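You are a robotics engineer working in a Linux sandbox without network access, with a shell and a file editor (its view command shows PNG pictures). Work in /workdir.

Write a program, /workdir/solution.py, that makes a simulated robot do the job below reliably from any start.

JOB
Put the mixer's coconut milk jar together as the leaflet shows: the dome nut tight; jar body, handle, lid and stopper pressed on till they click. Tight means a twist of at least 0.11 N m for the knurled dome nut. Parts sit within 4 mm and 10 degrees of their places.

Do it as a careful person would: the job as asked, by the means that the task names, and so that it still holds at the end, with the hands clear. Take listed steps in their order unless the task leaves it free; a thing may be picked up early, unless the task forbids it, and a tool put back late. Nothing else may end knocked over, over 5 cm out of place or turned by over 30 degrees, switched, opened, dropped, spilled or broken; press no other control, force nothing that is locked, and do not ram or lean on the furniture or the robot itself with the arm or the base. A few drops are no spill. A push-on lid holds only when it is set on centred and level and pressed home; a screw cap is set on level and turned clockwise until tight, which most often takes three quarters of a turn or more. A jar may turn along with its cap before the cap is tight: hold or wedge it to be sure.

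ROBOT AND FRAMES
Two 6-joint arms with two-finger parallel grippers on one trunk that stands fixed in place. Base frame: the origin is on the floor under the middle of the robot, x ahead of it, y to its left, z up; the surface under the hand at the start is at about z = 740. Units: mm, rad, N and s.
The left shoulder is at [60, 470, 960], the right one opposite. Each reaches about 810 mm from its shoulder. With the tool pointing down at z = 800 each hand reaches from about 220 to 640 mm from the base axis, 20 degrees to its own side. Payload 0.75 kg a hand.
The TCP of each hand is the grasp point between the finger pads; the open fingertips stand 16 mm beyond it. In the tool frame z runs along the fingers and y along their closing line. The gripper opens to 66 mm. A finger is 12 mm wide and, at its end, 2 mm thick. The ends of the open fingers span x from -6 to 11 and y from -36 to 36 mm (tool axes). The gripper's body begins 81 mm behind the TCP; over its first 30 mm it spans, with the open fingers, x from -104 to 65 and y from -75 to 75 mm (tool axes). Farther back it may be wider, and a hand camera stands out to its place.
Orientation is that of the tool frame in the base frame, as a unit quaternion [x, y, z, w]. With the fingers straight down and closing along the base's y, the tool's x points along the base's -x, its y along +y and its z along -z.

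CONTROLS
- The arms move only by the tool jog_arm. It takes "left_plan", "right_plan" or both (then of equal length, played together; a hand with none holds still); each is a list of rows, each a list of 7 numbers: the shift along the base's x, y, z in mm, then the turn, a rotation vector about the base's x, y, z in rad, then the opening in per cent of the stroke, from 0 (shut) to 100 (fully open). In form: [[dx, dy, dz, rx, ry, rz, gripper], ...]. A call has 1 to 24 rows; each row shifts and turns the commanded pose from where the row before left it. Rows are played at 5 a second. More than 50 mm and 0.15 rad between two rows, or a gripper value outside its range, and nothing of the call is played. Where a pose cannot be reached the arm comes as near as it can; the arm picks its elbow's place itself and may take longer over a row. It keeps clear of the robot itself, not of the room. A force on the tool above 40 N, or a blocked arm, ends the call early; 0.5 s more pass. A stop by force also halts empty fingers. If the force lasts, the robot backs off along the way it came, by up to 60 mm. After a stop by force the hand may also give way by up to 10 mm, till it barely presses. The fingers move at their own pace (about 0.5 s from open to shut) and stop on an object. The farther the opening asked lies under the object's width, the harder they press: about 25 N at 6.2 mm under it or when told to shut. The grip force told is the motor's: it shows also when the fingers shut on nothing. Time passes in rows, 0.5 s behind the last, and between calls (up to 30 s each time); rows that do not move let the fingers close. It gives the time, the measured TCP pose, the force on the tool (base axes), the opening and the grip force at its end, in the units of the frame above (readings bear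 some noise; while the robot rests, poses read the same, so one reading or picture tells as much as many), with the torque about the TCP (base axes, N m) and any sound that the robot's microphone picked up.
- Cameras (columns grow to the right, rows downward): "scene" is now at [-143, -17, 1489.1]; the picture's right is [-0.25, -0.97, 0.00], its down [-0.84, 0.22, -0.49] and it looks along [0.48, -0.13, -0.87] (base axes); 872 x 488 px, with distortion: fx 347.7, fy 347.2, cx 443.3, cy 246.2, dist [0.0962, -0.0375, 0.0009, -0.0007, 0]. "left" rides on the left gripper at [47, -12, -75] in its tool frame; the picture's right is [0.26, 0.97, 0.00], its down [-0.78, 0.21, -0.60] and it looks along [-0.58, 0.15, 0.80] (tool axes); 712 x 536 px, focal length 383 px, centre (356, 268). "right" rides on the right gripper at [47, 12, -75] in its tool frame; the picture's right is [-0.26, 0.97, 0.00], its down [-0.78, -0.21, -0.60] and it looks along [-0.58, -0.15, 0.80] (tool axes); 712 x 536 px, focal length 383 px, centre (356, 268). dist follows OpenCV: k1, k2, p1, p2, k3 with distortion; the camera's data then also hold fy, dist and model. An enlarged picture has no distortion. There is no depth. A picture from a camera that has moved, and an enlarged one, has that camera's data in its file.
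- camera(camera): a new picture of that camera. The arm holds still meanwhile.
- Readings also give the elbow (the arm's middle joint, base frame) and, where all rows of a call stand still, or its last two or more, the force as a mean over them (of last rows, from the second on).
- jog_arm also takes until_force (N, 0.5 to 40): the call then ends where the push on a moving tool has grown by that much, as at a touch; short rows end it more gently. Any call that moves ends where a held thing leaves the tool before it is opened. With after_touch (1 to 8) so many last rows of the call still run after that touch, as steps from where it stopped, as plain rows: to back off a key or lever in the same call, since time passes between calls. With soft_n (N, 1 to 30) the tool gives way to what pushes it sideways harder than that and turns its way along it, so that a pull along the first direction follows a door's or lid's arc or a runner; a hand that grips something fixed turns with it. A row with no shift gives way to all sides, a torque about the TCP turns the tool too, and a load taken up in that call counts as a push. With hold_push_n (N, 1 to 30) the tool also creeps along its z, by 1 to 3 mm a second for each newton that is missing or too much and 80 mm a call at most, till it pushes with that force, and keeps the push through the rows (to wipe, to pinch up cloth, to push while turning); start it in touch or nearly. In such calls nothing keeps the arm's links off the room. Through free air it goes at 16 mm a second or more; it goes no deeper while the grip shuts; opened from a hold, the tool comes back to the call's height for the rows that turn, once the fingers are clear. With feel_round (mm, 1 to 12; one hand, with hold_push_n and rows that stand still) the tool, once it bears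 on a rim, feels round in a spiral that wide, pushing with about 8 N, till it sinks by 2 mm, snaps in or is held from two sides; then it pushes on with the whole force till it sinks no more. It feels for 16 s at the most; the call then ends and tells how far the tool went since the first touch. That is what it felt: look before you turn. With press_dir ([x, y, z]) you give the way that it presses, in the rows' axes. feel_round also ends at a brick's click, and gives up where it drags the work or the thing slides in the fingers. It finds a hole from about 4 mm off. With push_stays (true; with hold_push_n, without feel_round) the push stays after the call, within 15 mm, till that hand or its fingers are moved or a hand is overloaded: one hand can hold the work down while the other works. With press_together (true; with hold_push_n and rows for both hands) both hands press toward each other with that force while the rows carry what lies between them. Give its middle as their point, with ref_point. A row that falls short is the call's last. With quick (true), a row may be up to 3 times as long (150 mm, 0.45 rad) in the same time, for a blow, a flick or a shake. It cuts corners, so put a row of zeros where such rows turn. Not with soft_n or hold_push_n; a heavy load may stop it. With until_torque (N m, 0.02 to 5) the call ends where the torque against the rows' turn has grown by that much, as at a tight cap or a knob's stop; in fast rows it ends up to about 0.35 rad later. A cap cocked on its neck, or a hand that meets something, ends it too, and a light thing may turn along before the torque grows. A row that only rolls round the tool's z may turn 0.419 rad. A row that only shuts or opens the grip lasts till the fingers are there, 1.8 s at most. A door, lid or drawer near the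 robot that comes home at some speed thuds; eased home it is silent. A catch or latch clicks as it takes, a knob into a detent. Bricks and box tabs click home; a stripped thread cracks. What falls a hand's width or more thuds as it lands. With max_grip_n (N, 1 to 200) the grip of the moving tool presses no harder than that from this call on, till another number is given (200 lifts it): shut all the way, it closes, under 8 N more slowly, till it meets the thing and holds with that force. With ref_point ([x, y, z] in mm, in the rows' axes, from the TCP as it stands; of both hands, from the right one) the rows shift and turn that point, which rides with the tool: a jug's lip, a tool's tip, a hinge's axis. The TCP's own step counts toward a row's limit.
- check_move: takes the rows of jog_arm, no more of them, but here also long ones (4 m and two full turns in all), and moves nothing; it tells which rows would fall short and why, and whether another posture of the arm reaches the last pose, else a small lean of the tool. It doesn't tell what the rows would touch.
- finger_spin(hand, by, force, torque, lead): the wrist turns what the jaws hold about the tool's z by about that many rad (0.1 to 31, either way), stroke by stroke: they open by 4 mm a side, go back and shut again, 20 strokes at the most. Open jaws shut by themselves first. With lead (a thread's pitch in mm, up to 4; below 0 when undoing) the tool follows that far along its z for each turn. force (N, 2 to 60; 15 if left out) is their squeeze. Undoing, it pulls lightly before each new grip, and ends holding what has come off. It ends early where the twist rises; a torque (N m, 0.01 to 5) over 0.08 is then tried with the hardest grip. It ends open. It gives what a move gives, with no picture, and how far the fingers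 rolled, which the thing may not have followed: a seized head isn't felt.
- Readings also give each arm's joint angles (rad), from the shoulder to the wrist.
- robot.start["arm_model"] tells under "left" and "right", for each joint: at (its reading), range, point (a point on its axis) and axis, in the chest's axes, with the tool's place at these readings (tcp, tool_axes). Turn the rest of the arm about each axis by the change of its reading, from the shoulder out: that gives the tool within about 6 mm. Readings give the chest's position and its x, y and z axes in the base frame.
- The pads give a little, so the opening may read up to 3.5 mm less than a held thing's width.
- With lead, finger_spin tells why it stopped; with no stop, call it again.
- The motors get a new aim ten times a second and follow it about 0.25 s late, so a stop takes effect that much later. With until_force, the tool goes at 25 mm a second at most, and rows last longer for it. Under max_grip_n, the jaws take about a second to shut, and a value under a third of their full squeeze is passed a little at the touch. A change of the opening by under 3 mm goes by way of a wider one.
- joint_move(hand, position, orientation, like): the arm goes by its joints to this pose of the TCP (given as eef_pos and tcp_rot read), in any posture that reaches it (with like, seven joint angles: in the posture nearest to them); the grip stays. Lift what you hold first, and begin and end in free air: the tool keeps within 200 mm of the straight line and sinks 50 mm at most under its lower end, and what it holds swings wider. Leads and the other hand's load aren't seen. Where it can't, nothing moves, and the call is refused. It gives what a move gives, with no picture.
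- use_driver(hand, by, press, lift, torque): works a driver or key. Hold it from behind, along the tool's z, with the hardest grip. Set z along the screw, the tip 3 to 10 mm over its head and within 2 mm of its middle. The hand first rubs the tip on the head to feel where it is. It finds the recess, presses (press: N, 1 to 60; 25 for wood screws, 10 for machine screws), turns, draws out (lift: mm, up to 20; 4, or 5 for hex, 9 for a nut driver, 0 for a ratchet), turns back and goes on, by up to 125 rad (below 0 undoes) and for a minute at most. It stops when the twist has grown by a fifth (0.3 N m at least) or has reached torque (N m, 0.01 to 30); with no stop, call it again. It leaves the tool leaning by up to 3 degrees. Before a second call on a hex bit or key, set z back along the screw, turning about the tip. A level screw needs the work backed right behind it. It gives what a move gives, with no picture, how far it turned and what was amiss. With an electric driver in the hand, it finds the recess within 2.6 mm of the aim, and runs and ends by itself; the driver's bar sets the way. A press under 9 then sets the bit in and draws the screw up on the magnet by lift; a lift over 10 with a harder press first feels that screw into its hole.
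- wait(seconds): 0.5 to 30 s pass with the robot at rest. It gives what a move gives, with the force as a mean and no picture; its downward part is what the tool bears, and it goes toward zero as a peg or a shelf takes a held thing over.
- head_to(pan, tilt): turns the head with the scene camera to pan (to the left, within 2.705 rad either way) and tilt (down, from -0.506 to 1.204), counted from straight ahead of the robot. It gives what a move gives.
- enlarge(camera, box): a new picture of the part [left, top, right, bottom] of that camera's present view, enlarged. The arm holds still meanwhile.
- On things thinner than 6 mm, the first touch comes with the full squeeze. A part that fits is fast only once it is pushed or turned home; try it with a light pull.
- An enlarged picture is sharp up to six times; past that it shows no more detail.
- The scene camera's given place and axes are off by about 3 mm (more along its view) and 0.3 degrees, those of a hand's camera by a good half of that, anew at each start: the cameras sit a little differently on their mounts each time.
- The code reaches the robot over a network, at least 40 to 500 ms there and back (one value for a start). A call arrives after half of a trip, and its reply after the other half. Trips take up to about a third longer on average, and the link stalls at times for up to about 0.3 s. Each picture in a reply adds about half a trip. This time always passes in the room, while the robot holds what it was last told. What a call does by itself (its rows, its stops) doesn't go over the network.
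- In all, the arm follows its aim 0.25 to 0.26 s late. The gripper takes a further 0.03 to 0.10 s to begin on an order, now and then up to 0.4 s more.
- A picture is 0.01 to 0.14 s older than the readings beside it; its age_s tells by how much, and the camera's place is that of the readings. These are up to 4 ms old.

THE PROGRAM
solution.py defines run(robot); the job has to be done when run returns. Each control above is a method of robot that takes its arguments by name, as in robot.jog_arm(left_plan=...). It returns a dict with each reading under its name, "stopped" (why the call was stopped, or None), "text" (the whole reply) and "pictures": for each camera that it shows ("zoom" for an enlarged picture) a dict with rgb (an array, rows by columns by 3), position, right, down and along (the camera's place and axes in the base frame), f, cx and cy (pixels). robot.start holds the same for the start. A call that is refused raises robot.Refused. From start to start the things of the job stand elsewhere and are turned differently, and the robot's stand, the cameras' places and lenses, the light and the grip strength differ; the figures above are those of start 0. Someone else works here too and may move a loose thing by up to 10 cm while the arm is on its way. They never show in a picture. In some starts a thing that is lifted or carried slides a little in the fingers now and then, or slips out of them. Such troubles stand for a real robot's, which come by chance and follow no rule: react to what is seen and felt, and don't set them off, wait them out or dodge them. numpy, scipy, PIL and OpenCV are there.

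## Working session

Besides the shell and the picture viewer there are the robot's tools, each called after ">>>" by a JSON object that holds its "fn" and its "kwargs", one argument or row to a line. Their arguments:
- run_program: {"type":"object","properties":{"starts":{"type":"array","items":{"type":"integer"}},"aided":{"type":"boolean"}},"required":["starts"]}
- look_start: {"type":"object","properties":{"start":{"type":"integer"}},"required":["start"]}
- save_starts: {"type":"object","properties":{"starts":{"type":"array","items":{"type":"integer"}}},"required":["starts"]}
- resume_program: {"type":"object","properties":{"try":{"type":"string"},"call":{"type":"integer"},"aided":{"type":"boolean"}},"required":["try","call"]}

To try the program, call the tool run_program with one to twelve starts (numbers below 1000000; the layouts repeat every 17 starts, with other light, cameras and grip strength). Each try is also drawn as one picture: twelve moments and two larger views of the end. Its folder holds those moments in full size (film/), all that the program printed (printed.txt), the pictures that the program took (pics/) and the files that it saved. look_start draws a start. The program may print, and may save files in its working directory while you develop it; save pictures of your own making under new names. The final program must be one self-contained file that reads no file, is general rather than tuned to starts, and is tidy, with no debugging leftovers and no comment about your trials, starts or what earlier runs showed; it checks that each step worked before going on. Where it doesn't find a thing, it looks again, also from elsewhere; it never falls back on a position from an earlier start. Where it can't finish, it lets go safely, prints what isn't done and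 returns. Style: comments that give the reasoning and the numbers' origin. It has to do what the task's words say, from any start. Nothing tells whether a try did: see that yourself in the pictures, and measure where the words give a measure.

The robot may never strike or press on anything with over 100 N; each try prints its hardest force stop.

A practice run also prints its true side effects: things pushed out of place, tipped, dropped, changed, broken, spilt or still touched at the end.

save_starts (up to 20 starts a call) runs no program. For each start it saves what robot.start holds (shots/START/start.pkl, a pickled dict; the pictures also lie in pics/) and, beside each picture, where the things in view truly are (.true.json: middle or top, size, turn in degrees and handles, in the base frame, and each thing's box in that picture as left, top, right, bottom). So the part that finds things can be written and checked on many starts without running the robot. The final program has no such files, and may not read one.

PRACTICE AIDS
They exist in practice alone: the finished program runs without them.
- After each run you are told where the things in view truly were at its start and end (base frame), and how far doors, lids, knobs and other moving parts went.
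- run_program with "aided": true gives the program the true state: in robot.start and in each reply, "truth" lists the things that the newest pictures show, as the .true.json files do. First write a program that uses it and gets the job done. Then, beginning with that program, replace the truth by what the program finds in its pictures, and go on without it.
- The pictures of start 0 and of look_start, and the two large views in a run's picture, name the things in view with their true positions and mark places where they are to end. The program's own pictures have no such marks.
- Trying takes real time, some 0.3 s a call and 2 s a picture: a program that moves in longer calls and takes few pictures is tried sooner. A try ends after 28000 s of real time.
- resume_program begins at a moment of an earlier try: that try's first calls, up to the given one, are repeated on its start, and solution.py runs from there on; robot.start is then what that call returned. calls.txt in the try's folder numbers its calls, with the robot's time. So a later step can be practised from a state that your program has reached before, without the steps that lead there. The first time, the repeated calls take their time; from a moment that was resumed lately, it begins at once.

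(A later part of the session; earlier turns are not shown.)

```bash
cd /workdir/dev; cat s80_job.py
```

```text
# ---------------------------------------------------------------------------
# The job, in the leaflet's order.
# ---------------------------------------------------------------------------
# A part counts as in its seat within so many mm; the job allows 4.
SEATED = 3.5


class Step:
    """One part to be fitted: its point tip goes to the point at on the part it sits on.

    catches are the heights over that seat where it may catch on something, each
    with the play it has there; it is let go at the height stop. It fits in so
    many ways round (0: in any). touch is where the fingertips press it home or
    turn it, and how far apart they stand to begin with. If it is within nearly
    mm of its seat, they can bring it home without a new grip.
    """

    def __init__(self, name, on, at, catches, ways=0, stop=-1.5, touch=None, nearly=SEATED, tip=(0, 0, 0)):
        self.name, self.on, self.catches, self.ways, self.stop = name, on, catches, ways, stop
        self.touch, self.nearly, self.at, self.tip = touch, nearly, np.array(at, float), np.array(tip, float)


def on_spindle(name, height, ways=0):
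    """The spindle's stud ends 78 mm over the foot's base and its square shank at 66.3 mm; a square hole takes it 3 mm lower."""
    return Step(name, "foot", (0, 0, height), [(78 - height, 1.4), ((63.3 if ways else 66.3) - height, 1.0)], ways)


STEPS = (
    on_spindle("bush", 33.5), on_spindle("four-armed beater", 42.6, 4), on_spindle("spacer", 50.8), on_spindle("two-armed beater", 59, 4),
    # The nut's thread takes 6 mm over its seat.
    Step("nut", "foot", (0, 0, 67), [(11, 1.0)], stop=3.5, touch=((0, 0, 6), 39), nearly=7),
    # No finger fits between the gasket and the foot's wall, 16 mm high: it is let go just inside the wall and sinks home.
    Step("gasket", "foot", (0, 0, 30), [(17.5, 1.2)], stop=13, nearly=25),
    Step("sleeve", "foot", (0, 0, 30.8), [(34, 3.0), (7.2, 1.4)]),
    Step("body", "foot", (0, 0, 38), [(91, 3.0), (8, 1.4)], ways=4, stop=0.5),
    Step("handle", "body", (70.4, 0, 67.8), [(17.9, 0.6)], ways=1, stop=2, touch=((7, 0, 86), 0), nearly=7, tip=(6, 0, 54.5)),
    Step("lid", "body", (0, 0, 96.3), [(8.7, 1.4)], stop=1, touch=((0, 0, 30), 31), nearly=7),
    Step("stopper", "lid", (0, 0, 19.6), [(10.4, 1.0)], stop=1, touch=((0, 0, 32), 0), nearly=7),
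)
NUT, GASKET, BODY, HANDLE, STOPPER, CLICKING = STEPS[4], STEPS[5], STEPS[7], STEPS[8], STEPS[10], STEPS[7:]
# The job asks for 0.11 N m; the rest covers the reading's noise.
TIGHT = 0.14
# Where to aim next, in units of the play, when a part catches.
PECKS = ((0, 0), (0, 0), (1, 0), (-1, 0), (0, 1), (0, -1), (1.4, 1.4), (-1.4, -1.4), (1.4, -1.4), (-1.4, 1.4))


class Job(Handler):
    def __init__(self, robot):
        super().__init__(robot)
        self.foot, self.site, self.done = self.scene["foot"], np.zeros(3), []
        # For each step that has got so far, the seat that its part was brought to, in the foot's frame.
        self.brought = {}
        # How many catches had been heard when the present step began.
        self.heard_before = 0
        # How many strokes the nut has been given.
        self.strokes = 0

    def seat(self, step, yaw=None):
        """A part's pose when fitted, turned by yaw from the part it sits on; by default as near as may be to its present turn."""
        base = self.scene[step.on].world()
        if yaw is None:
            yaw = yaw_of(self.scene[step.name].world()) - yaw_of(base)
            yaw -= wrap(yaw, 2 * np.pi / step.ways) if step.ways else 0
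        R = rot(EZ * (yaw_of(base) + yaw))
        return pose(apply(base, step.at) - R @ step.tip, R)

    def goals(self, step):
        """The poses in which a hand may let go of a part."""
        ways = step.ways or 24
        return [shifted(self.seat(step, 2 * np.pi * k / ways), EZ * (step.stop + 1.5)) for k in range(ways)]

    def offset(self, step):
        """Where a part's tip is, from its seat."""
        return apply(self.scene[step.name].world(), step.tip) - apply(self.scene[step.on].world(), step.at)

    def site_foot(self):
        """The nut needs an upright hand over the foot, and the other hand has to reach it, too. Move it if it stands ill."""
        scene, foot = self.scene, self.foot
        if foot.pose is None:
            self.inspect(foot)
        group, here = scene.group(foot), foot.world()
        unsteady = self.holding() or here[2, 2] < np.cos(2 * DEG) or here[0, 3] < scene.edge + 55
        # The foot wanders by up to 30 mm as the nut is turned.
        if norm(here[:3, 3] - self.site) < 40 and not unsteady:
            return
        sites, spare = free_sites(scene, 66, 60, group)
        sites = np.vstack([sites, here[:3, 3]])
        spare = np.r_[spare, np.linalg.norm(Room(scene, group).points[:, :2] - here[:2, 3], axis=1).min() - 66]
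        right, left = (np.linalg.norm((sites - shoulder(side))[:, :2], axis=1) for side in (1, -1))
        # An upright hand works well up to 540 mm from its shoulder, and a leaning one up to 680 mm.
        costs = left + 2 * np.maximum(left - 680, 0) + 5 * np.maximum(right - 540, 0) + 2 * np.maximum(25 - spare, 0)
        # Handle and stopper are taken when the jar stands tall: its radius and half a hand's width come to 140 mm.
        for name, room, weight in (("leaflet", 150, 5), ("handle", 140, 2), ("stopper", 120, 1)):
            if scene[name].pose is not None:
                costs += weight * np.maximum(room - cKDTree(scene[name].cloud()[:, :2]).query(sites[:, :2])[0], 0)
        costs[-1] += 1000 * unsteady - 45
        if costs.argmin() < len(sites) - 1:
            site = sites[costs.argmin()]
            self.set_down(self.fetch(foot, lambda: [pose(site, R) for R in turns(EZ, np.arange(24) * 15 * DEG)], fitting=False))
        self.inspect(foot)
        self.site = foot.pose[:3, 3]

    def body_turn_costs(self):
        """The body may sit four ways round: what each would cost when the handle is to go on."""
        body, handle = self.scene["body"], self.scene["handle"]
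        saved, costs = (body.pose, body.rides_with), []
        for seat in self.goals(BODY):
            body.pose, body.rides_with = seat, None
            # Behind the body's wall the socket is hidden from the head.
            costs.append(12 * max(seat[:2, 0] @ unit((seat[:3, 3] - HEAD)[:2]) - 0.3, 0))
            try:
                costs[-1] += Planner(self.scene, self.arms, handle).plan(self.goals(HANDLE))[1]
            except Setback:
                costs[-1] += 60
        body.pose, body.rides_with = saved
        return np.array(costs) - min(costs)

    def watch(self, arm, step):
        """Look at the held part and where it is to go; tells its height over its seat."""
        shares = self.check_hold(arm)
        if step in (BODY, HANDLE) and self.scene.find_turn(self.scene["body"], self.pictures[::2], self.hands(), 15):
            shares = self.check_hold(arm)
        self.expect(shares, self.scene[step.on])
        return self.offset(step)[2]

    def insert(self, arm, step):
        """Lower the held part past each place where it may catch. If it does, lift it and aim again."""
        part = self.scene[step.name]

        def tool_at(height, aside=(0, 0)):
            # A beater that catches may also be turned amiss.
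            turn = 8 * DEG * (aside[0] + aside[1]) * ("beater" in step.name)
            return self.tool_for(arm, moved(self.seat(step), np.array([*aside, height, 0, 0, turn])))

        height = self.watch(arm, step)
        for catch, play in step.catches:
            for number, peck in enumerate(PECKS):
                if number or height > catch + 9:
                    arm.line(tool_at(catch + 6), pace=12)
                    height = self.watch(arm, step)
                for _ in range(2):
                    tip, goal = apply(inv(arm.tool) @ part.world(), step.tip), tool_at(height, play * np.array(peck))
                    if norm((apply(goal, tip) - apply(arm.tool, tip))[:2]) < 0.5 * play:
                        break
                    self.aim(arm, goal, tip, 0.4 * play)
                    height = self.watch(arm, step)
                arm.line(tool_at(max(catch - 7, step.stop), play * np.array(peck)), pace=3, free=False)
                height = self.watch(arm, step)
                if height < catch - 2.5:
                    break
            else:
                raise Setback("the %s catches on its way down" % step.name)
        if height > step.stop + 1.5:
            arm.line(tool_at(step.stop), pace=5, free=False)

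    def press_home(self, arm, heard):
        """Bear down harder and harder till more than so many catches have been heard to take, or to give. They take at 4 to 15 N."""
        # The body's rim and the handle lie outside the base they stand on, and a push straight
        # down would tip them. It leans towards the jar's axis by 1 in 5; at 1 in 4 the jar slides.
        inward = (self.foot.world()[:3, 3] - apply(arm.tool, PAD)) * [1, 1, 0]
        way, force = inward / max(5 * norm(inward), 250) - EZ, 0
        while force < 24 and len(self.link.catches) == heard:
            force += 4
            arm.press(way, force - 4, force)
        arm.press(way, force, 1)

    def hover(self, part, spot, opening):
        """Bring a hand's fingertips level over a spot on a part; gives the arm, and its pose for each height over that."""
        arm, q = upright_over(self.scene, self.arms, apply(part.world(), spot) + EZ * 25, opening)
        arm.opening, R = opening, forward(arm.side, q)[:3, :3]

        def above(height):
            return pose(apply(part.world(), spot) + EZ * height - R @ PAD, R)

        self.travel(arm, raised(arm.side, q, 30))
        self.expect(self.look(arm, close=part, head=True), part)
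        arm.line(above(18 if part.name == "nut" else 12))
        self.expect(self.look(arm), part)
        self.aim(arm, above(18 if part.name == "nut" else 12), PAD, 1.0)
        return arm, above

    def tuck_in(self):
        """A gasket that hangs on the foot's wall is pushed off it by a fingertip, 3 mm over the wall's top; gives that arm."""
        cloud = apply(inv(self.foot.world()), self.scene["gasket"].cloud())
        radii = np.linalg.norm(cloud[:, :2], axis=1)
        worst = np.argmax(radii + cloud[:, 2])
        out = unit(cloud[worst] * [1, 1, 0])
        arm, above = self.hover(self.foot, out * (radii[worst] + 10) + EZ * 49, 0)
        arm.line(above(0), pace=6)
        arm.line(shifted(above(0), self.foot.world()[:3, :3] @ out * (34 - radii[worst])), pace=3, free=False)
        self.back_off(arm)
        return arm

    def push_home(self, step):
        """Press a part home with the fingertips alone, since a grip can pry it loose again; gives the arm that did it."""
        arm, above = self.hover(self.scene[step.name], *step.touch)
        heard = len(self.link.catches)
        arm.line(above(0), pace=4, free=False)
        self.press_home(arm, heard)
        self.back_off(arm)
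        return arm

    def tighten(self, arm):
        """Run the nut down, nearly a turn with each grip, till the twist has risen."""
        foot, (spot, opening), idle = self.foot, NUT.touch, []
        pad = np.array([0.5, 0, PAD[2]])
        for _ in range(12):
            if arm.hold is None:
                # With open fingers the twist that is read is the wrist's own friction.
                idle.append(arm.roll(-2.9 * arm.side, -2.7 * arm.side))
                self.expect(self.look(arm, seek=foot), foot)
                R = turn_between(arm.tool[:3, 2], -EZ) @ arm.tool[:3, :3]
                self.aim(arm, pose(apply(foot.world(), NUT.at + spot) - R @ pad, R), pad, 1.0)
                arm.grip(0)
            else:
                self.attach(NUT, 5)
                arm.hold, self.scene["nut"].spread = None, spread((0.3, 0.3, 1), 0.5)
            # The first 4 strokes cannot reach the seat. After them, bearing down keeps the foot from turning along too soon.
            self.strokes += 1
            before = apply(arm.tool, pad)
            twist = arm.roll(2.8 * arm.side, force=3 if self.strokes <= 4 else np.clip(2 * self.strokes - 4, 10, 18))
            foot.pose = shifted(foot.pose, (apply(arm.tool, pad) - before) * [1, 1, 0])
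            arm.follow([arm.q], free=False)
            arm.grip(opening)
            if self.strokes > 4 and idle and twist - np.median(idle) > TIGHT:
                self.back_off(arm)
                # Once the nut is tight, the foot turns along.
                self.look(arm, close=foot, seek=foot, head=True)
                self.scene.find_turn(foot, self.pictures, self.hands())
                return
            # Fingers that have slid down the nut would sweep the beater round on their way back.
            sunk = apply(foot.world(), NUT.at + spot)[2] - apply(arm.tool, pad)[2]
            if sunk > 2:
                arm.line(shifted(arm.tool, EZ * (sunk + 3)), pace=5, free=False)
        raise Setback("the nut does not come tight")

    def attach(self, step, height=0.0):
        """Take a part to be so high over the seat that it was brought to."""
        part = self.scene[step.name]
        part.pose, part.rides_with, part.spread = shifted(self.brought[step], EZ * height), self.foot, spread(0.7, 1)

    def misfit(self, arm, step):
        """Look for a part in its seat, and where it may have caught over it. Tells how many mm it is off; inf if it is not on the jar."""
        part = self.scene[step.name]
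        before = None if part.pose is None else part.world()
        self.attach(step)
        part.spread = spread((1.5, 1.5, 4), 4)
        share = self.look(arm, close=part, head=True).get(part, (0, 0))[0]
        if share < part.least_share + 0.2:
            starts = [shifted(self.brought[step], EZ * height) @ pose(R=rot(EZ * turn * DEG))
                      for height in [5] + [catch for catch, _ in step.catches] for turn in ((0, -20, 20) if step.ways == 4 else (0,))]
            if self.reconsider(part, starts, self.pictures[::2]):
                share = self.look(arm, close=part, head=True).get(part, (0, 0))[0]
        if share < 0.7 * part.least_share:
            part.pose, part.rides_with = before, None
            return np.inf
        part.spread = spread(0.7, 1)
        # The tilt is counted so that 7 degrees weigh as much as 3.5 mm.
        return max(norm(self.offset(step)), 0.5 * angle_between(part.world()[:3, 2], EZ) / DEG)

    def clicked(self, step):
        catches = self.link.catches
        return step in CLICKING and (sum(catches) > 0 if step is BODY else 1 in catches[self.heard_before:])

    def put_on(self, step, seen):
        """Fetch a part and lower it into its seat; gives the arm that did it."""
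        part = self.scene[step.name]
        if seen:
            part.ride_with(None)
        costs = self.body_turn_costs() if step is BODY else 0.0
        arm = self.fetch(part, lambda: self.goals(step), costs, seen=seen).arm
        self.brought[step] = inv(self.foot.world()) @ self.seat(step)
        self.insert(arm, step)
        self.brought[step] = inv(self.foot.world()) @ self.seat(step)
        if step is BODY and not self.clicked(step):
            self.press_home(arm, len(self.link.catches))
        if step is NUT:
            self.strokes = 0
        else:
            self.let_go(arm)
        return arm

    def fit_part(self, step):
        # An earlier try may have left the part on the jar.
        left_on, misfit = step in self.brought and not self.holding(), np.inf
        if left_on or self.foot.pose is None:
            arm = self.inspect(self.foot)
            misfit = self.misfit(arm, step) if left_on else np.inf
        # What has clicked must stay, and so must the nut on its thread: to take it again would lift the whole jar.
        if self.clicked(step) and left_on:
            self.attach(step)
        elif misfit > step.nearly or step is BODY:
            arm = self.put_on(step, np.isfinite(misfit))
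        elif step is NUT:
            arm, _ = self.hover(self.scene["nut"], *step.touch)
        elif step is GASKET and misfit > SEATED:
            arm = self.tuck_in()
        if step is NUT:
            self.tighten(arm)
        elif step.touch:
            if not self.clicked(step) and self.misfit(arm, step) > step.nearly:
                raise Setback("the %s is not in its seat" % step.name)
            self.attach(step, 0 if self.clicked(step) else 2)
            # A catch lower down that has come loose is pressed home again along with this one.
            for _ in range(3):
                if sum(self.link.catches) <= CLICKING.index(step):
                    arm = self.push_home(step)
        if self.misfit(arm, step) > SEATED:
            if not self.clicked(step):
                raise Setback("the %s is not in its seat" % step.name)
            self.attach(step)
        if step in CLICKING and not self.clicked(step):
            raise Setback("the %s does not click home" % step.name)

    def recover(self):
        """A part that has clicked home is not to be lifted again."""
        for arm, step in ((arm, step) for arm in self.arms for step in self.brought):
            if arm.hold is not None and arm.hold.part.name == step.name and self.clicked(step):
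                self.let_go(arm)
        super().recover()

    def attempt(self, action, *arguments):
        """Carry out an action; after a setback, see anew what lies where and try again, up to five times."""
        for number in range(6):
            try:
                if number:
                    self.recover()
                # A grip that has failed twice is given up for a fresh look and a new one.
                if number in (2, 4):
                    self.empty_hands()
                return action(*arguments)
            except (Setback, np.linalg.LinAlgError) as setback:
                print(setback)
        raise Setback("too many setbacks")

    def work(self):
        self.attempt(self.survey)
        for step in STEPS:
            # Till the gasket is in, the foot can be taken by its wall.
            if len(self.done) <= 5:
                self.attempt(self.site_foot)
            self.heard_before = len(self.link.catches)
            self.attempt(self.fit_part, step)
            self.done.append(step)
        # A push on the stopper reaches every catch but the handle's.
        for step in (STOPPER, HANDLE):
            if sum(self.link.catches) < len(CLICKING):
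                self.attempt(self.push_home, step)

    def withdraw(self):
        """Set down whatever a hand still holds, and take both hands away."""
        self.empty_hands()
        for arm in self.arms:
            self.park(arm)


def run(robot):
    job = Job(robot)
    for stage in (job.work, lambda: job.attempt(job.withdraw)):
        try:
            stage()
        except Setback as setback:
            print("Giving up:", setback)
    missing = [step.name for step in STEPS if step not in job.done]
    if missing:
        print("Not done: these parts are not fitted:", ", ".join(missing))
    elif sum(job.link.catches) < len(CLICKING):
        print("Not done: a catch has come loose and does not take again.")
    else:
        print("The jar is put together.")
```

```bash
cd /workdir/dev; cat s60_plan.py
```

```text
# ---------------------------------------------------------------------------
# Planning: which hand takes a part how, where there is room, and by which way.
# ---------------------------------------------------------------------------
def shell(xs, ys, zs, spacing=10.0):
    """Points on the faces of a box."""
    lines = [np.linspace(low, high, int((high - low) / spacing) + 2) for low, high in (xs, ys, zs)]
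    grid = np.stack(np.meshgrid(*lines), axis=-1).reshape(-1, 3)
    return grid[np.any((grid == grid.min(axis=0)) | (grid == grid.max(axis=0)), axis=1)]


def finger_points():
    """Points round one shut finger, from its sections (z, least x, greatest x, thickness)."""
    sections = np.array([(-81, -28, 31, 29), (-52, -28, 31, 29), (-42, -23, 22, 28), (-20, -15, 17, 19), (16.7, -2, 9, 1)])
    rings = []
    for z in (16.7, 13, 9, 5, 0, -6, -13, -20, -28, -36, -44, -52, -61, -71):
        low, high, thickness = (np.interp(z, sections[:, 0], sections[:, k]) for k in (1, 2, 3))
        ring_ = shell((low, high), (0.07 * max(-z, 0), thickness), (z - 99, z + 99), 5.0 if z > -10 else 9.0)
        rings.append(np.unique(ring_[np.abs(ring_[:, 2] - z) < 98][:, :2], axis=0) @ np.eye(2, 3) + EZ * z)
    return np.vstack(rings)


HAND_POINTS = np.vstack([shell(*spans, spacing) for spans, spacing in zip(HAND_BOXES, (10, 14, 14, 10, 18))])
FINGER_POINTS = finger_points()
HEAD = np.array([-143.0, 0.0, 1490.0])
TOOL_DOWN = np.diag([-1.0, 1.0, -1.0])


def hand_shape(opening):
    """Points on the hand, and the room that each needs: the farther from the fingertips, the less sure its place."""
    finger_ = FINGER_POINTS + EY * opening / 2
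    points = np.vstack([finger_, finger_ * [1, -1, 1], HAND_POINTS])
    return points, np.minimum(0.5 + 0.07 * (PAD[2] - points[:, 2]), 9.0)


class Room:
    """Some of the scene's things, as obstacles."""
    AMPLE = 30.0

    def __init__(self, scene, without=()):
        self.scene = scene
        clouds = [part.cloud()[part.materials != WOOD] for part in scene.known() if part not in without]
        self.points = np.vstack(clouds + [np.zeros((1, 3))])
        self.tree = cKDTree(self.points)

    def distance(self, points):
        to_wall = np.minimum(points[:, 1] - self.scene.ends[0] + 12, self.AMPLE)
        return np.minimum(self.tree.query(points, distance_upper_bound=self.AMPLE)[0], to_wall)

    def clearance(self, tool, shape):
        """The room to spare between the obstacles and a shape that rides with the tool, and under it."""
        points, margins = apply(tool, shape[0]), shape[1]
        return np.min(self.distance(points) - margins), np.min(points[:, 2] - self.scene.ground(points) - margins)

    def rise_to_clear(self, cloud):
        """How far something must go straight up to be above all that stands in it or within 12 mm of it."""
        def cells(points):
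            return tuple(np.clip((points[:, :2] + [0, 900]) // 4, 0, 449).astype(int).T)

        heights = np.full((450, 450), TABLE_Z, np.float32)
        np.maximum.at(heights, cells(self.points), self.points[:, 2])
        return float(np.max(cv2.dilate(heights, np.ones((7, 7)))[cells(cloud)] - cloud[:, 2]))


class Grips:
    """All the ways to take one part: tool poses in its frame, each with the width held and a cost."""

    def __init__(self, name):
        # fitting_costs is what a grip costs besides, if the part is to be fitted with it.
        self.poses, self.widths, self.fitting_costs = [], [], []
        round_ = np.arange(0, 360, 15) * DEG
        if name in ("bush", "spacer", "nut", "lid", "stopper"):
            height, width, bite = {"bush": (4.5, 25, 4), "spacer": (4.5, 18.7, 4), "nut": (8, 24.6, 5.5),
                                   "lid": (22, 37.6, 7), "stopper": (24, 19.6, 5.5)}[name]
            for angle in round_:
                # The nut is turned by rolling the tool, so it belongs on the tool's axis.
                self._add(EZ * height, heading(angle), width, bite, ahead=0.5 if name == "nut" else PAD[0])
            for sign in (1, -1) if name == "stopper" else ():
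                # A stopper that lies has its knob under its flange.
                self._add(EZ * 12.5, sign * EY, 38, 6, fitting_cost=np.inf)
        elif "beater" in name:
            four = name.startswith("four")
            for angle in (45, 135, 225, 315) if four else (90, 270):
                self._add(EZ * 4.5, heading(angle * DEG), 25 if four else 18.5, 4, range(-20, 21, 10) if four else range(-40, 41, 10))
        elif name == "handle":
            # Only a grip right over the peg guides it well enough. One on its side is taken across its bar, or along its peg.
            for sign in (1, -1):
                self._add((9, 0, 79), sign * EY, 19.6, 5)
                self._add((43.3, 0, 50), sign * EY, 21.2, 7, fitting_cost=np.inf)
                self._add((6, 0, 70.2), sign * EZ, 31.5, 5, fitting_cost=np.inf)
                for height in (30, 46):
                    self._add((43.3, 0, height), sign * EX, 15.5, 6, fitting_cost=np.inf)
        else:
            # Rings too wide for the gripper are pinched by their wall.
            radius, height, width, bite, flare = {"foot": (51, 39.5, 7.5, 6.5, 0), "gasket": (42.7, 5.5, 7, 2.5, 0),
                                                  "sleeve": (35.6, 90, 3.2, 10, 0), "body": (57, 96, 3, 11, 0.131)}[name]
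            for k, sign in np.ndindex(24, 2):
                out = heading(round_[k])
                closing = (-1) ** sign * unit(out - flare * EZ)
                self._add(radius * out + EZ * height, closing, width, bite, range(-50, 51, 10))
                # A tube that has fallen over is taken aslant, at either end. Only a short bite then fits its curved wall.
                for z, leans in ((4, (130, 145, 215, 230)), (height + 5, (-50, 50))) if name in ("sleeve", "body") and k % 2 else ():
                    self._add((radius + flare * (z - height)) * out + EZ * z, closing, width, 6, leans, fitting_cost=np.inf)
        self.poses, self.widths, self.fitting_costs = np.array(self.poses), np.array(self.widths), np.array(self.fitting_costs)
        # What the hand's camera cannot see of a part, it cannot steer.
        points = Part(name).points[::20]
        seen = np.array([apply(inv(grip @ MOUNTS["right"]), points) for grip in self.poses])
        self.costs = 8 * np.mean(seen[..., 1] < -0.68 * seen[..., 2], axis=1)
        if name in ("nut", "gasket"):
            # A leaning fingertip would meet the foot's wall before the gasket is inside it.
            self.fitting_costs[-self.poses[:, 2, 2] < np.cos((15 if name == "gasket" else 5) * DEG)] = np.inf
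        elif name == "handle":
            # From straight above its tilt does not show.
            eyes_x = (self.poses @ MOUNTS["right"])[:, 0, 3]
            self.fitting_costs += 4.0 * (np.abs(eyes_x - 22) < 45)

    def _add(self, contact, closing, width, bite, leans=range(-170, 171, 10), ahead=PAD[0], fitting_cost=0.0):
        """Grips that close along one line through the contact, with the fingertips bite mm beyond it."""
        down = unit(closing * closing[2] - EZ) if abs(closing[2]) < 1 else EX
        upright = np.c_[np.cross(closing, down), closing, down]
        for R in turns(closing, np.array(leans) * DEG) @ upright:
            self.poses.append(pose(contact - R @ [ahead, 0, PAD[2] - bite], R))
            self.widths.append(width)
            self.fitting_costs.append(fitting_cost)


GRIPS = {name: Grips(name) for name in SHAPES if name not in FURNITURE}
# How much wider than a part the fingers stand to take it, and to let it go.
TAKING, RELEASING = 18.0, 8.0


class Move:
    """A plan to take a part from one pose to another with one grip. It ends at a goal (final), in the air or on the table."""

    def __init__(self, arm, part, index, start, goal, lift, drop, final, in_air):
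        self.arm, self.part, self.index, self.start, self.goal = arm, part, index, start, goal
        self.lift, self.drop, self.final, self.in_air = lift, drop, final, in_air
        grips = GRIPS[part.name]
        self.grip, self.width = grips.poses[index], grips.widths[index]
        self.opening, self.release = self.width + TAKING, self.width + RELEASING


class Planner:
    """Finds the cheapest chain of moves that brings a part to one of some goal poses.

    Where no grip suits both ends, because the part lies on its side or only the
    other arm reaches it, the chain leads over rests on the table or from hand to hand.
    """
    MOVE_COST = 7.0

    def __init__(self, scene, arms, part):
        self.scene, self.arms, self.part, self.grips = scene, arms, part, GRIPS[part.name]
        group = scene.group(part)
        self.room = Room(scene, without=group)
        self.own = np.vstack([apply(inv(part.world()) @ p.world(), p.points) for p in group])
        self.own_tree = cKDTree(self.own)
        self.shapes = {width + gap: hand_shape(width + gap) for width in set(self.grips.widths) for gap in (0, RELEASING, TAKING)}
        self.fouled, self.checked = {}, {}
        self.holder = next((arm for arm in arms if arm.hold is not None and arm.hold.part is part), None)
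        if self.holder:
            # What counts now is how the part has come to sit in the fingers.
            self.grips, index = deepcopy(self.grips), self.holder.hold.index
            self.grips.poses[index], self.fouled[index] = inv(part.world()) @ self.holder.tool, False

    def rise(self, T):
        """How far above a pose the part is free to move sideways."""
        return max(self.room.rise_to_clear(apply(T, self.own)), 12) + 14

    def posture_costs(self, poses, rise, lean_scale):
        """For poses that differ by turn and place only: the cost of each arm and grip, obstacles aside."""
        costs = np.full((len(poses), len(self.arms), len(self.grips.poses)), np.inf, np.float32)
        tools = poses[0] @ self.grips.poses
        lean = np.arccos(np.clip(-tools[:, 2, 2], -1, 1))
        points, margins = self.shapes[max(self.shapes)]
        lowest = (tools[:, 2, :3] @ points.T - margins).min(axis=1) + tools[:, 2, 3]
        ground = min(apply(poses[0], self.own)[:, 2].min(), self.scene.ground(poses[0, :3, 3]))
        usable = np.flatnonzero((lean < 95 * DEG) & (lowest > ground - 2))
        tools = poses[:, None] @ self.grips.poses[usable]
        above = tools + rise * np.outer(np.eye(4)[2], np.eye(4)[3])
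        for k, arm in enumerate(self.arms):
            costs[:, k, usable] = (np.maximum(awkwardness(inverse(arm.side, tools)), 0.7 * awkwardness(inverse(arm.side, above)))
                                   + (lean[usable] / lean_scale) ** 2 + self.grips.costs[usable])
        return costs

    def crowding(self, T, index, gap=TAKING):
        """What it costs that things are near a hand which comes down to this grip; inf if it would touch."""
        grip, width = self.grips.poses[index], self.grips.widths[index]
        shape = self.shapes[width + gap]
        if index not in self.fouled:
            points, margins = self.shapes[width + TAKING]
            self.fouled[index] = np.min(self.own_tree.query(apply(grip, points), distance_upper_bound=10)[0] - 0.5 * margins) < 1
        tool = T @ grip
        key = ((tool[:3] * [20, 20, 20, 1] + 0.01).round().astype(int).tobytes(), width + gap)
        if key not in self.checked and not self.fouled[index]:
            spare, over_ground = self.room.clearance(tool, shape)
            # The open hand comes and goes along its fingers; the shut one lifts and lowers the part.
            for other, on_way in ((backed(tool, 14), shape), (backed(tool, 30), shape), (shifted(tool, EZ * 22), self.shapes[width])):
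                spare = min(spare, self.room.clearance(other, on_way)[0]) if spare > 0 else spare
            # A part that is in hand has to go somewhere, even if a fingertip then touches the table.
            sunk = over_ground < (-3 if self.holder and self.holder.hold.index == index else -0.3)
            self.checked[key] = np.inf if spare <= 0 or sunk else (max(8 - spare, 0) / 4) ** 2
        return np.inf if self.fouled[index] else self.checked[key]

    def rests(self):
        """For each way up that the part can be set down: its poses at some roomy sites, turned every way."""
        families = []
        for up in SET_DOWN.get(self.part.name, [EZ]):
            R = turn_between(up, EZ)
            middle, cloud = R @ self.part.middle, self.own @ R.T
            lying, chosen = pose([-middle[0], -middle[1], -cloud[:, 2].min()], R), []
            radii, low = np.linalg.norm((cloud - middle)[:, :2], axis=1), cloud[:, 2] < cloud[:, 2].min() + BOARD_TOP
            # A round part on its side may roll: it needs more level ground about it, and 110 mm to the table's edge.
            rolls = not self.part.period and up[2] < 1
            sites, spare = free_sites(self.scene, radii.max(), radii[low].max() + 20 * rolls, self.scene.group(self.part), 110 * rolls)
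            far = np.max([np.linalg.norm((sites - shoulder(side))[:, :2], axis=1) for side in (1, -1)], axis=0)
            # First some sites that both arms reach, then those with the most room.
            for costs, count in ((0.5 * far - np.minimum(spare, 35), 8), (0.1 * far - np.minimum(spare, 60), 20)):
                for site in sites[np.argsort(costs)]:
                    if len(chosen) < count and all(norm(site - other) > 45 for other in chosen):
                        chosen.append(site)
            if chosen:
                families.append(np.array([pose(site, yaw) @ lying for site in chosen for yaw in turns(EZ, np.arange(12) * 30 * DEG)]))
        return families

    def way_down(self):
        """The Move that sets the held part down at the rest that is easiest to reach."""
        k, index = self.arms.index(self.holder), self.holder.hold.index
        options = [option for family in self.rests() for option in zip(self.posture_costs(family, 30, 26 * DEG)[:, k, index], family)]
        for cost, T in sorted(options, key=lambda option: option[0]):
            if np.isfinite(cost) and np.isfinite(self.crowding(T, index)):
                return Move(self.holder, self.part, index, None, T, 0, self.rise(T), True, False)
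        raise Setback("there is no place to set the %s down" % self.part.name)

    def starts(self):
        """The part's pose. A round one may be taken to lie any way about its axis: one with its y level, or any if it stands."""
        T = self.part.world()
        if self.part.period or self.part.rides_with is not None:
            return [T]
        spins = np.arange(12) * 30 * DEG if T[2, 2] < -0.9 else [0]
        return [T @ pose(R=rot(EZ * (np.arctan2(T[2, 1], T[2, 0]) + spin))) for spin in spins]

    def handovers(self):
        """The handle alone has room for two hands: poses in the air, and for each the grips' costs and the arm that gives.

        One hand holds its bar from the side and the other takes its top from
        above. Both lean in by 45 degrees, which keeps them 30 mm apart or more.
        """
        along, on_bar = self.grips.poses[:, 2, 2], np.isin(self.grips.widths, (15.5, 21.2))
        giving, taking = on_bar & (along > -0.2) & (along < 0.6), np.isfinite(self.grips.fitting_costs) & (along < -0.9)
        for k, arm in enumerate(self.arms if self.part.name == "handle" else []):
            for R in rot(-EX * arm.side * 45 * DEG) @ turns(EZ, np.arange(4) * 90 * DEG):
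                T = pose([380, 0, 970] - R @ self.part.middle, R)
                costs = self.posture_costs(T[None], 30, 45 * DEG)[0]
                costs[k, ~giving] = costs[1 - k, ~taking] = np.inf
                yield T, np.where(costs < 4, costs, np.inf), k

    def plan(self, goals, goal_costs=0.0, fitting=True):
        """The Moves of the cheapest chain, and its cost. fitting is false where the goals are on the table."""
        starts = self.starts()
        poses, first = np.array(starts + list(goals)), len(starts)
        ends = len(poses)
        costs = np.concatenate([self.posture_costs(T[None], self.rise(T), 26 * DEG) for T in starts]
                               + [self.posture_costs(poses[first:], self.rise(poses[first]), (20 if fitting else 26) * DEG)])
        costs[first:] += self.grips.fitting_costs if fitting else 0
        costs[costs > 25] = np.inf
        values, givers = np.r_[np.full(first, np.inf), np.ones(ends - first) * goal_costs], {}
        for node, index in zip(*np.nonzero(np.isfinite(costs).any(axis=1))):
            costs[node, :, index] += self.crowding(poses[node], index, TAKING if node < first else RELEASING)
        if self.holder:
            costs[0] = np.inf
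            costs[0, self.arms.index(self.holder), self.holder.hold.index] = 0
        chain, cost = self._cheapest(costs, values, first, givers)
        if cost > 2 * self.MOVE_COST + np.min(values):
            for T, in_air, giver in self.handovers():
                givers[len(poses)] = giver
                poses, costs = np.concatenate([poses, [T]]), np.concatenate([costs, [in_air]])
            for family in self.rests():
                poses, costs = np.concatenate([poses, family]), np.concatenate([costs, self.posture_costs(family, 30, 26 * DEG)])
            values, done = np.r_[values, np.full(len(poses) - ends, np.inf)], set()
            # Obstacles at the rests are costly to check, so that is done only for the chain that is ahead.
            while True:
                chain, cost = self._cheapest(costs, values, first, givers)
                unchecked = {(node, index) for a, _, index, b in chain for node in (a, b) if node >= ends} - done
                if not unchecked:
                    break
                for node, index in unchecked:
                    crowding = self.crowding(poses[node], index)
                    costs[slice(None) if self.fouled[index] else node, :, index] += crowding
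                done |= unchecked
        if not chain:
            raise Setback("no hand has a way to bring the %s to its place" % self.part.name)
        return [Move(self.arms[k], self.part, index, poses[a], poses[b], self.rise(poses[a]), self.rise(poses[b]), b < ends, b in givers)
                for a, k, index, b in chain], cost

    def _cheapest(self, costs, values, starts, givers):
        """Work back from the goals, a move at a time; gives (from, arm, grip, to) for each move from one of the first poses."""
        rounds, best = [], ([], np.inf)
        for _ in range(5):
            if best[1] < (len(rounds) + 1) * self.MOVE_COST:
                break
            landing = costs + values[:, None, None].astype(np.float32)
            for node, k in givers.items():
                landing[node, 1 - k] = np.inf
            taking = costs + landing.min(axis=0)
            for node, k in givers.items():
                taking[node, k] = np.inf
            rounds.append((taking.reshape(len(costs), -1).argmin(axis=1), landing.argmin(axis=0)))
            values = taking.min(axis=(1, 2)) + self.MOVE_COST
            node = values[:starts].argmin()
            if values[node] < best[1]:
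                chain, cost = [], values[node]
                for holds, targets in rounds[::-1]:
                    k, index = divmod(holds[node], costs.shape[2])
                    chain.append((node, k, index, targets[k, index]))
                    node = targets[k, index]
                best = (chain, cost)
        return best


def plan_route(scene, arm, goal):
    """Joint angles, row by row, to a goal posture: as low as leaves the hand and its load 20 mm of room."""
    load = scene.group(arm.hold.part) if arm.hold else []
    room, (points, margins) = Room(scene, without=load), hand_shape(arm.width)
    for part in load:
        cloud = apply(inv(arm.tool), part.cloud()[::len(part.points) // 400 + 1])
        points, margins = np.vstack([points, cloud]), np.r_[margins, np.full(len(cloud), 2.0)]

    def spare(q):
        return np.array(room.clearance(forward(arm.side, q + arm.error[:6]), (points, margins)))

    ends = [arm.q, goal]
    heights, spares = [forward(arm.side, q)[2, 3] for q in ends], [spare(q) for q in ends]
    best = (-np.inf, None)
    for level in min(heights) + np.array([0, 20, 45, 75, 110, 150, 200, 260]):
        corners = [ends[0]] + [raised(arm.side, q, level - z) for q, z in zip(ends, heights)] + [ends[1]]
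        legs = [arm.swing(a, b) for a, b in zip(corners, corners[1:])]
        path = np.array([arm.q] + [q for leg in legs for q in leg])
        fine = np.array([a + (b - a) * share for a, b in zip(path, path[1:]) for share in (0.33, 0.67, 1)])
        # Near its ends a way cannot have more room than they have.
        places = np.array([forward(arm.side, q)[:3, 3] for q in fine])
        needed = np.min([s - 4 + 0.15 * np.linalg.norm(places - forward(arm.side, q)[:3, 3], axis=1, keepdims=True)
                         for q, s in zip(ends, spares)], axis=0)
        worst = np.min([spare(q) for q in fine] - np.minimum(needed, 20))
        if worst > best[0] + 1:
            best = (worst, path[1:])
        if worst >= 0:
            break
    if best[0] < -14:
        raise Setback("there is no free way for the %s arm" % arm.name)
    return best[1]


def free_sites(scene, radius, base, without, from_edge=0):
    """Places on the table or a board where a thing with these radii would stand flat, with the room left round it at each."""
    margin = max(base + 25, from_edge)
    xs, ys = np.arange(scene.edge + margin, 620, 12.0), np.arange(-480, min(scene.ends[1] - margin, 330), 12.0)
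    grid = np.stack(np.meshgrid(xs, ys, 0.0), axis=-1).reshape(-1, 3)
    rim = grid[:, None] + (base + 10) * turns(EZ, np.arange(24) * 15 * DEG)[:, :, 0]
    grid[:, 2] = scene.ground(grid)
    flat = np.all(scene.ground(rim) == grid[:, 2:], axis=1)
    spare = cKDTree(Room(scene, without).points[:, :2]).query(grid[:, :2])[0] - radius
    keep = flat & (spare > 10)
    return grid[keep], spare[keep]


def best_posture(scene, arms, tools_for, costs, opening, spare):
    """Of the tool poses that tools_for gives for each arm, the cheapest with room to spare; as (arm, joint angles)."""
    room, shape, options = Room(scene), hand_shape(opening), []
    for arm in arms:
        tools = tools_for(arm)
        qs = inverse(arm.side, tools)
        sums = costs + awkwardness(qs) + 0.1 * np.abs(qs - arm.q).sum(axis=1) + 2 * (1 + tools[:, 2, 2])
        options += [option for option in zip(sums, [arm] * len(qs), qs, tools) if np.isfinite(option[0])]
    for _, arm, q, tool in sorted(options, key=lambda option: option[0]):
        if min(room.clearance(tool, shape)) > spare:
            return arm, q
    raise Setback("no free hand can get there")


def viewpoint(scene, arms, target, distance, without=()):
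    """An arm and a posture from which its camera sees a point, and from another side than the head does."""
    sights = (turns(EZ, np.arange(12) * 30 * DEG)[:, None] @ turns(EY, np.array([15, 30, 45]) * DEG) @ -EZ).reshape(-1, 3)
    room, cameras, costs = Room(scene, without), [], []
    for sight in sights:
        hidden = np.mean(room.distance(target - np.outer(np.arange(30, distance, 10), sight)) < 15)
        for roll in turns(EZ, np.arange(12) * 30 * DEG):
            # The target is put 8 degrees above the picture's middle, clear of the fingers.
            cameras.append(pose(target - distance * sight, turn_between(EZ, sight) @ roll @ rot(-EX * 8 * DEG)))
            costs.append(20 * hidden + 2 * max(sight @ unit(target - HEAD), 0.6))
    return best_posture(scene, arms, lambda arm: np.array(cameras) @ inv(arm.mount), np.array(costs), STROKE, 20)


def upright_over(scene, arms, point, opening):
    """An arm and a posture with the fingertips at a point and level. The more a hand leans, the less surely it pushes straight down."""
    leans = np.tile(np.arange(-30, 31, 10), 24)
    Rs = turns(EZ, np.repeat(np.arange(24) * 15 * DEG, 7)) @ turns(EY, leans * DEG) @ TOOL_DOWN
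    tools = np.array([pose(point - R @ PAD, R) for R in Rs])
    return best_posture(scene, arms, lambda arm: tools, (leans / 8) ** 2, opening, 8)
```

```bash
cd /workdir; cat dev/x2.py; cat dev/sec.sh; cat dev/rp.py; wc runs/054_start{70,72,76,77,79}/log.txt
```

```text
# ---- logging hooks
NSHOT=[0]; LOGF=open('log.txt','w')
def lg(*a): print(*a,file=LOGF,flush=True)
def tr(*names):
    t=RB.last.get('truth'); t=t['things'] if isinstance(t,dict) else t
    return ' TRUE '+' | '.join('%s %s y%s t%s'%(x['name'][-6:],[int(v) for v in x['centre']],x['yaw'],x['tilt']) for x in t if any(n in x['name'] for n in names) and 'board' not in x['name'] and 'leaflet' not in x['name']) if t else ''
def shot(pics,H,things=None):
    NSHOT[0]+=1; allt=H.scene.known()+H.hands(); show=H.scene.known()+[f for a in H.arms for f in a.fingers]
    ims=[draw(p,show,allt,spacing=7) for p in pics]; cv2.imwrite('look%03d.jpg'%NSHOT[0],np.hstack([cv2.resize(i,None,fx=480/len(i),fy=480/len(i))[:479] for i in ims]),[1,80])
def hook(cls,name):
    def deco(f):
        orig=getattr(cls,name); setattr(cls,name,lambda *a,**k:f(orig,*a,**k))
    return deco
D=lambda s:'%.1fmm %.1fd'%(norm(s[:3]),norm(s[3:])/DEG)
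def where(p): return 'NONE' if p.pose is None else '%s y%.0f t%.0f'%(p.centre().round(),yaw_of(p.world())/DEG,angle_between(p.world()[:3,2],EZ)/DEG)
CUR=[None]
@hook(Handler,'look')
def _(o,H,arm,close=None,seek=None,**k):
    before=arm.tool; rel={p:p.pose for p in H.scene.known()}
    sh=o(H,arm,close,seek,**k); shot(H.pictures,H); st=CUR[0]
    W=[p for p in sh if p in (close,seek) or (st and p.name in (st.name,st.on)) or (not st and p.name=='foot')]
    off=H.offset(st).round(1) if st and H.scene[st.name].pose is not None and norm(H.offset(st)[:2])<30 else None
    lg('  L%d #%d'%(NSHOT[0],RB.count()),arm.name[0],D(step_between(before,arm.tool)),'|',' | '.join('%s %.2f/%d %s'%(p.name[:6],*sh[p],D(step_between(rel[p],p.pose))) for p in W),'' if off is None else 'off %s rot %s'%(off,(step_between(H.seat(st),H.scene[st.name].world())[3:]/DEG).round(1)),tr(st.name,st.on) if off is not None else '')
    return sh
@hook(Handler,'survey')
def _(o,H):
    m=H.link.mosaic; P=[]
    def mm(*a): P.append(m(*a)); return P[-1]
    H.link.mosaic=mm; o(H); del H.link.mosaic; NSHOT[0]+=1; cv2.imwrite('look%03d.jpg'%NSHOT[0],draw(P[0],H.scene.known(),H.scene.known()))
    lg('SURVEY L%d #%d'%(NSHOT[0],RB.count()),'; '.join('%s %s'%(n[:6],where(p)) for n,p in H.scene.parts.items() if p.rides_with is None))
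@hook(Scene,'search')
def _(o,sc,part,colours,second=None,hands=()):
    b=where(part); t=time.time(); r=o(sc,part,colours,second,hands)
    if hands:
        shot([colours.picture]+[second]*(second is not None),HH[0])
        lg(' INSPECT L%d #%d %.0fs'%(NSHOT[0],RB.count(),time.time()-t),part.name,b,'->',where(part),tr(part.name))
    return r
@hook(Planner,'plan')
def _(o,P,*a,**k):
    t=time.time(); m,c=o(P,*a,**k); L=lambda T,i: round(angle_between((T@P.grips.poses[i])[:3,2],-EZ)/DEG)
    lg(' PLAN %s %.1fs cost %.1f'%(P.part.name,time.time()-t,c),' '.join('(%s %d %d>%d %s%s)'%(x.arm.name[0],x.index,L(x.start,x.index),L(x.goal,x.index),x.goal[:2,3].round(),' AIR' if x.in_air else '' if x.final else x.goal[2,:3].round(1)) for x in m)); return m,c
@hook(Handler,'take')
def _(o,H,m):
    o(H,m); lg(' TOOK w%.1f'%m.arm.width,'q',m.arm.q,'inhand',(step_between(inv(m.grip),inv(m.arm.tool)@m.part.world())*[1,1,1,57.3,57.3,57.3]).round(1),where(m.part),tr(m.part.name))
@hook(Link,'call')
def _(o,L,control,**k):
    r=o(L,control,**k)
    for l in r['text'].split('\n'):
        if 'heard' in l: lg('  #%d'%RB.count(),l[:100],[a.force for a in L.arms if a.hold])
    if r['stopped']: lg('  #%d STOP'%RB.count(),r['stopped'])
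    return r
@hook(Arm,'press')
def _(o,a,w,s,f): o(a,w,s,f); lg('  press',f,a.force,a.tool[:3,3].round(1),'w %.1f'%a.width,tr(CUR[0].name,CUR[0].on))
@hook(Arm,'roll')
def _(o,a,*to,**k): t=o(a,*to,**k); lg('  roll',k,'twist %.3f'%t,'z %.1f w %.1f'%(a.tool[2,3],a.width),a.force); return t
@hook(Job,'misfit')
def _(o,H,a,s): m=o(H,a,s); lg(' MISFIT %.1f'%m); return m
@hook(Job,'insert')
def _(o,H,arm,step): lg(' INSERT q',arm.q); checkpoint('in_'+step.name[:4],(H.link,H)); o(H,arm,step)
@hook(Job,'fit_part')
def _(o,H,step):
    CUR[0]=step; lg('=====',step.name,'#%d'%RB.count(),'t%.0f'%RB.clock)
    if step.name not in SEEN_CP: SEEN_CP.add(step.name); checkpoint(step.name[:4],(H.link,H))
    try: o(H,step)
    except Setback as e: lg('SETBACK #%d'%RB.count(),e,'@',[f.name for f in traceback.extract_tb(e.__traceback__) if f.name not in('_','<lambda>')]); raise
    lg(' DONE',tr(step.name,step.on)); print(step.name[:4],end=' ')
SEEN_CP=set(); HH=[None]
def steps_from(H,name,only=None):
    HH[0]=H; k=[s.name[:4] for s in STEPS].index(name[:4])
    for step in STEPS[k:][:only]: H.attempt(H.fit_part,step)
    H.withdraw()
@hook(Job,'work')
def _(o,H):
    HH[0]=H
    try: o(H)
    finally:
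        import resource; lg('END t%.0f calls %d cpu %.0f mem %d catches %s'%(RB.clock,RB.count(),time.process_time(),resource.getrusage(0).ru_maxrss/1024,H.link.catches))
@hook(Job,'site_foot')
def _(o,H):
    try: o(H)
    except Setback as e: lg('SETBACK #%d'%RB.count(),e,'@',[f.name for f in traceback.extract_tb(e.__traceback__) if f.name not in('_','<lambda>')]); raise
NSET=[0]; MAXSET=[5]
@hook(Handler,'recover')
def _(o,H):
    NSET[0]+=1
    if NSET[0]>MAXSET[0]: raise RuntimeError('dev abort')
    lg('RECOVER #%d'%RB.count()); o(H)
@hook(Scene,'find_turn')
def _(o,sc,part,*a):
    b=part.world(); r=o(sc,part,*a)
    if r: lg('  TURN',part.name,'%.0f'%(wrap(yaw_of(part.world())-yaw_of(b))/DEG))
    return r
@hook(Handler,'sight_hand')
def _(o,H,arm,*a):
    r=o(H,arm,*a)
    if r: lg('  SIGHT',D(step_between(r[0],arm.camera.pose)))
    return r
@hook(Handler,'reconsider')
def _(o,H,part,*a):
    b=part.pose; r=o(H,part,*a)
    if r and len(a[0])>1: lg('  RECONSIDER',part.name,D(step_between(b,part.pose)))
    return r
import fcntl,ctypes
_libc=ctypes.CDLL('libc.so.6'); _libc.mallopt(-3,1<<20); _libc.mallopt(-1,4<<20)
@hook(Handler,'survey')
def _(o,H):
    for a in H.arms: H.park(a)
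    with open('/tmp/survey%d.lock'%(os.getpid()%3),'w') as f:
        fcntl.flock(f,fcntl.LOCK_EX); o(H)
    _libc.malloc_trim(0)
#!/bin/bash
# sec.sh RUN from to  [grep filter]
awk "/===== $2/{p=1} /===== $3/{p=0} p" /workdir/runs/$1/log.txt | sed 's/TRUE//; s/  */ /g; s/\[ /[/g' | cut -c1-${W:-200}
# offline replay: exec this, then H=resume('042_start19','nut'); H.fit_part(...) etc. Output goes to /tmp/rp
import glob,os,sys,shutil
RP=os.environ.get('RP','/tmp/rp'); shutil.rmtree(RP,ignore_errors=True); os.makedirs(RP); os.chdir(RP)
exec(''.join(open(f).read() for f in sorted(glob.glob('/workdir/dev/s[0-9][0-9]_*.py'))+['/workdir/dev/harness.py','/workdir/dev/x2.py']))
class Ended(Exception): pass
class Replay:
    class Refused(Exception): pass
    def __init__(s,run):
        d='/workdir/runs/%s/'%run; s.L=pickle.load(open(d+'log.pkl','rb')); P=[p for p in sorted(glob.glob(d+'pics/*.png'),key=lambda p:int(os.path.basename(p).split('_')[0])) if '/000_' not in p]
        I=[i for i,(n,k,r) in enumerate(s.L) if i and r['pictures']]; s.pic=dict(zip(I[::-1],P[::-1])); s.i=0; s.d=d
        s.start=s.L[0][2]
        for c,p in s.start['pictures'].items():
            if os.path.exists(d+'pics/000_%s.png'%c): p['rgb']=cv2.imread(d+'pics/000_%s.png'%c)[:,:,::-1].copy()
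    def __getattr__(s,n):
        def f(**k):
            # moves may differ in number; pictures must come in order
            j=s.i+1
            if n in('camera','enlarge'):
                while j<len(s.L) and s.L[j][0] not in('camera','enlarge'):
                    j+=1
                    for a in HH[0].arms: a.take_readings(s.L[j-1][2])
                if j>=len(s.L) or s.L[j][0]!=n or s.L[j][1]['camera']!=k['camera']: raise Ended('%d: %s %s'%(j,n,k))
            elif j>=len(s.L): raise Ended('end')
            elif s.L[j][0]!=n: return dict(s.L[s.i][2],heard=None)
            s.i=j; r=dict(s.L[j][2])
            if j in s.pic: r['pictures']={c:dict(p,rgb=cv2.imread(s.pic[j])[:,:,::-1].copy()) for c,p in r['pictures'].items()}
            return r
        return f
def resume(run,name,base=0):
    global RB
    R=Replay(run); RB=Log(R); RB.count=lambda: R.i+base
    n,state=_U(open(R.d+'cp_%s.pkl'%name,'rb')).load(); R.i=n-base; RB.last=R.L[R.i][2]; H=HH[0]=state[1]
    for p in H.scene.parts.values():
        fresh=Part(p.name)
        for k,v in vars(fresh).items():
            if k not in('pose','rides_with','spread'): setattr(p,k,v)
    for a in H.arms:
        if not hasattr(a,'forearm'): a.forearm=Arm(H.link,a.name).forearm; a.update()
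    for o,f in ((H.scene,Scene()),):
        for k,v in vars(f).items(): vars(o).setdefault(k,v)
    if not np.isfinite(H.scene.ends[0]): H.scene.ends=(-672,440)
    return H
def checkpoint(*a): pass
def show(): LOGF.flush(); print(''.join(l[:230].rstrip()+'\n' for l in open(RP+'/log.txt')))
def load(run,name):
    global RB
    RB=type('X',(),dict(count=lambda s:0,last={},clock=0))()
    n,state=_U(open('/workdir/runs/%s/cp_%s.pkl'%(run,name),'rb')).load(); HH[0]=state[1]; return state[1]
  187  3320 17784 runs/054_start70/log.txt
   94  1884  9633 runs/054_start72/log.txt
  153  2990 15104 runs/054_start76/log.txt
  448  8547 43676 runs/054_start77/log.txt
   55  1254  6381 runs/054_start79/log.txt
  937 17995 92578 total
```

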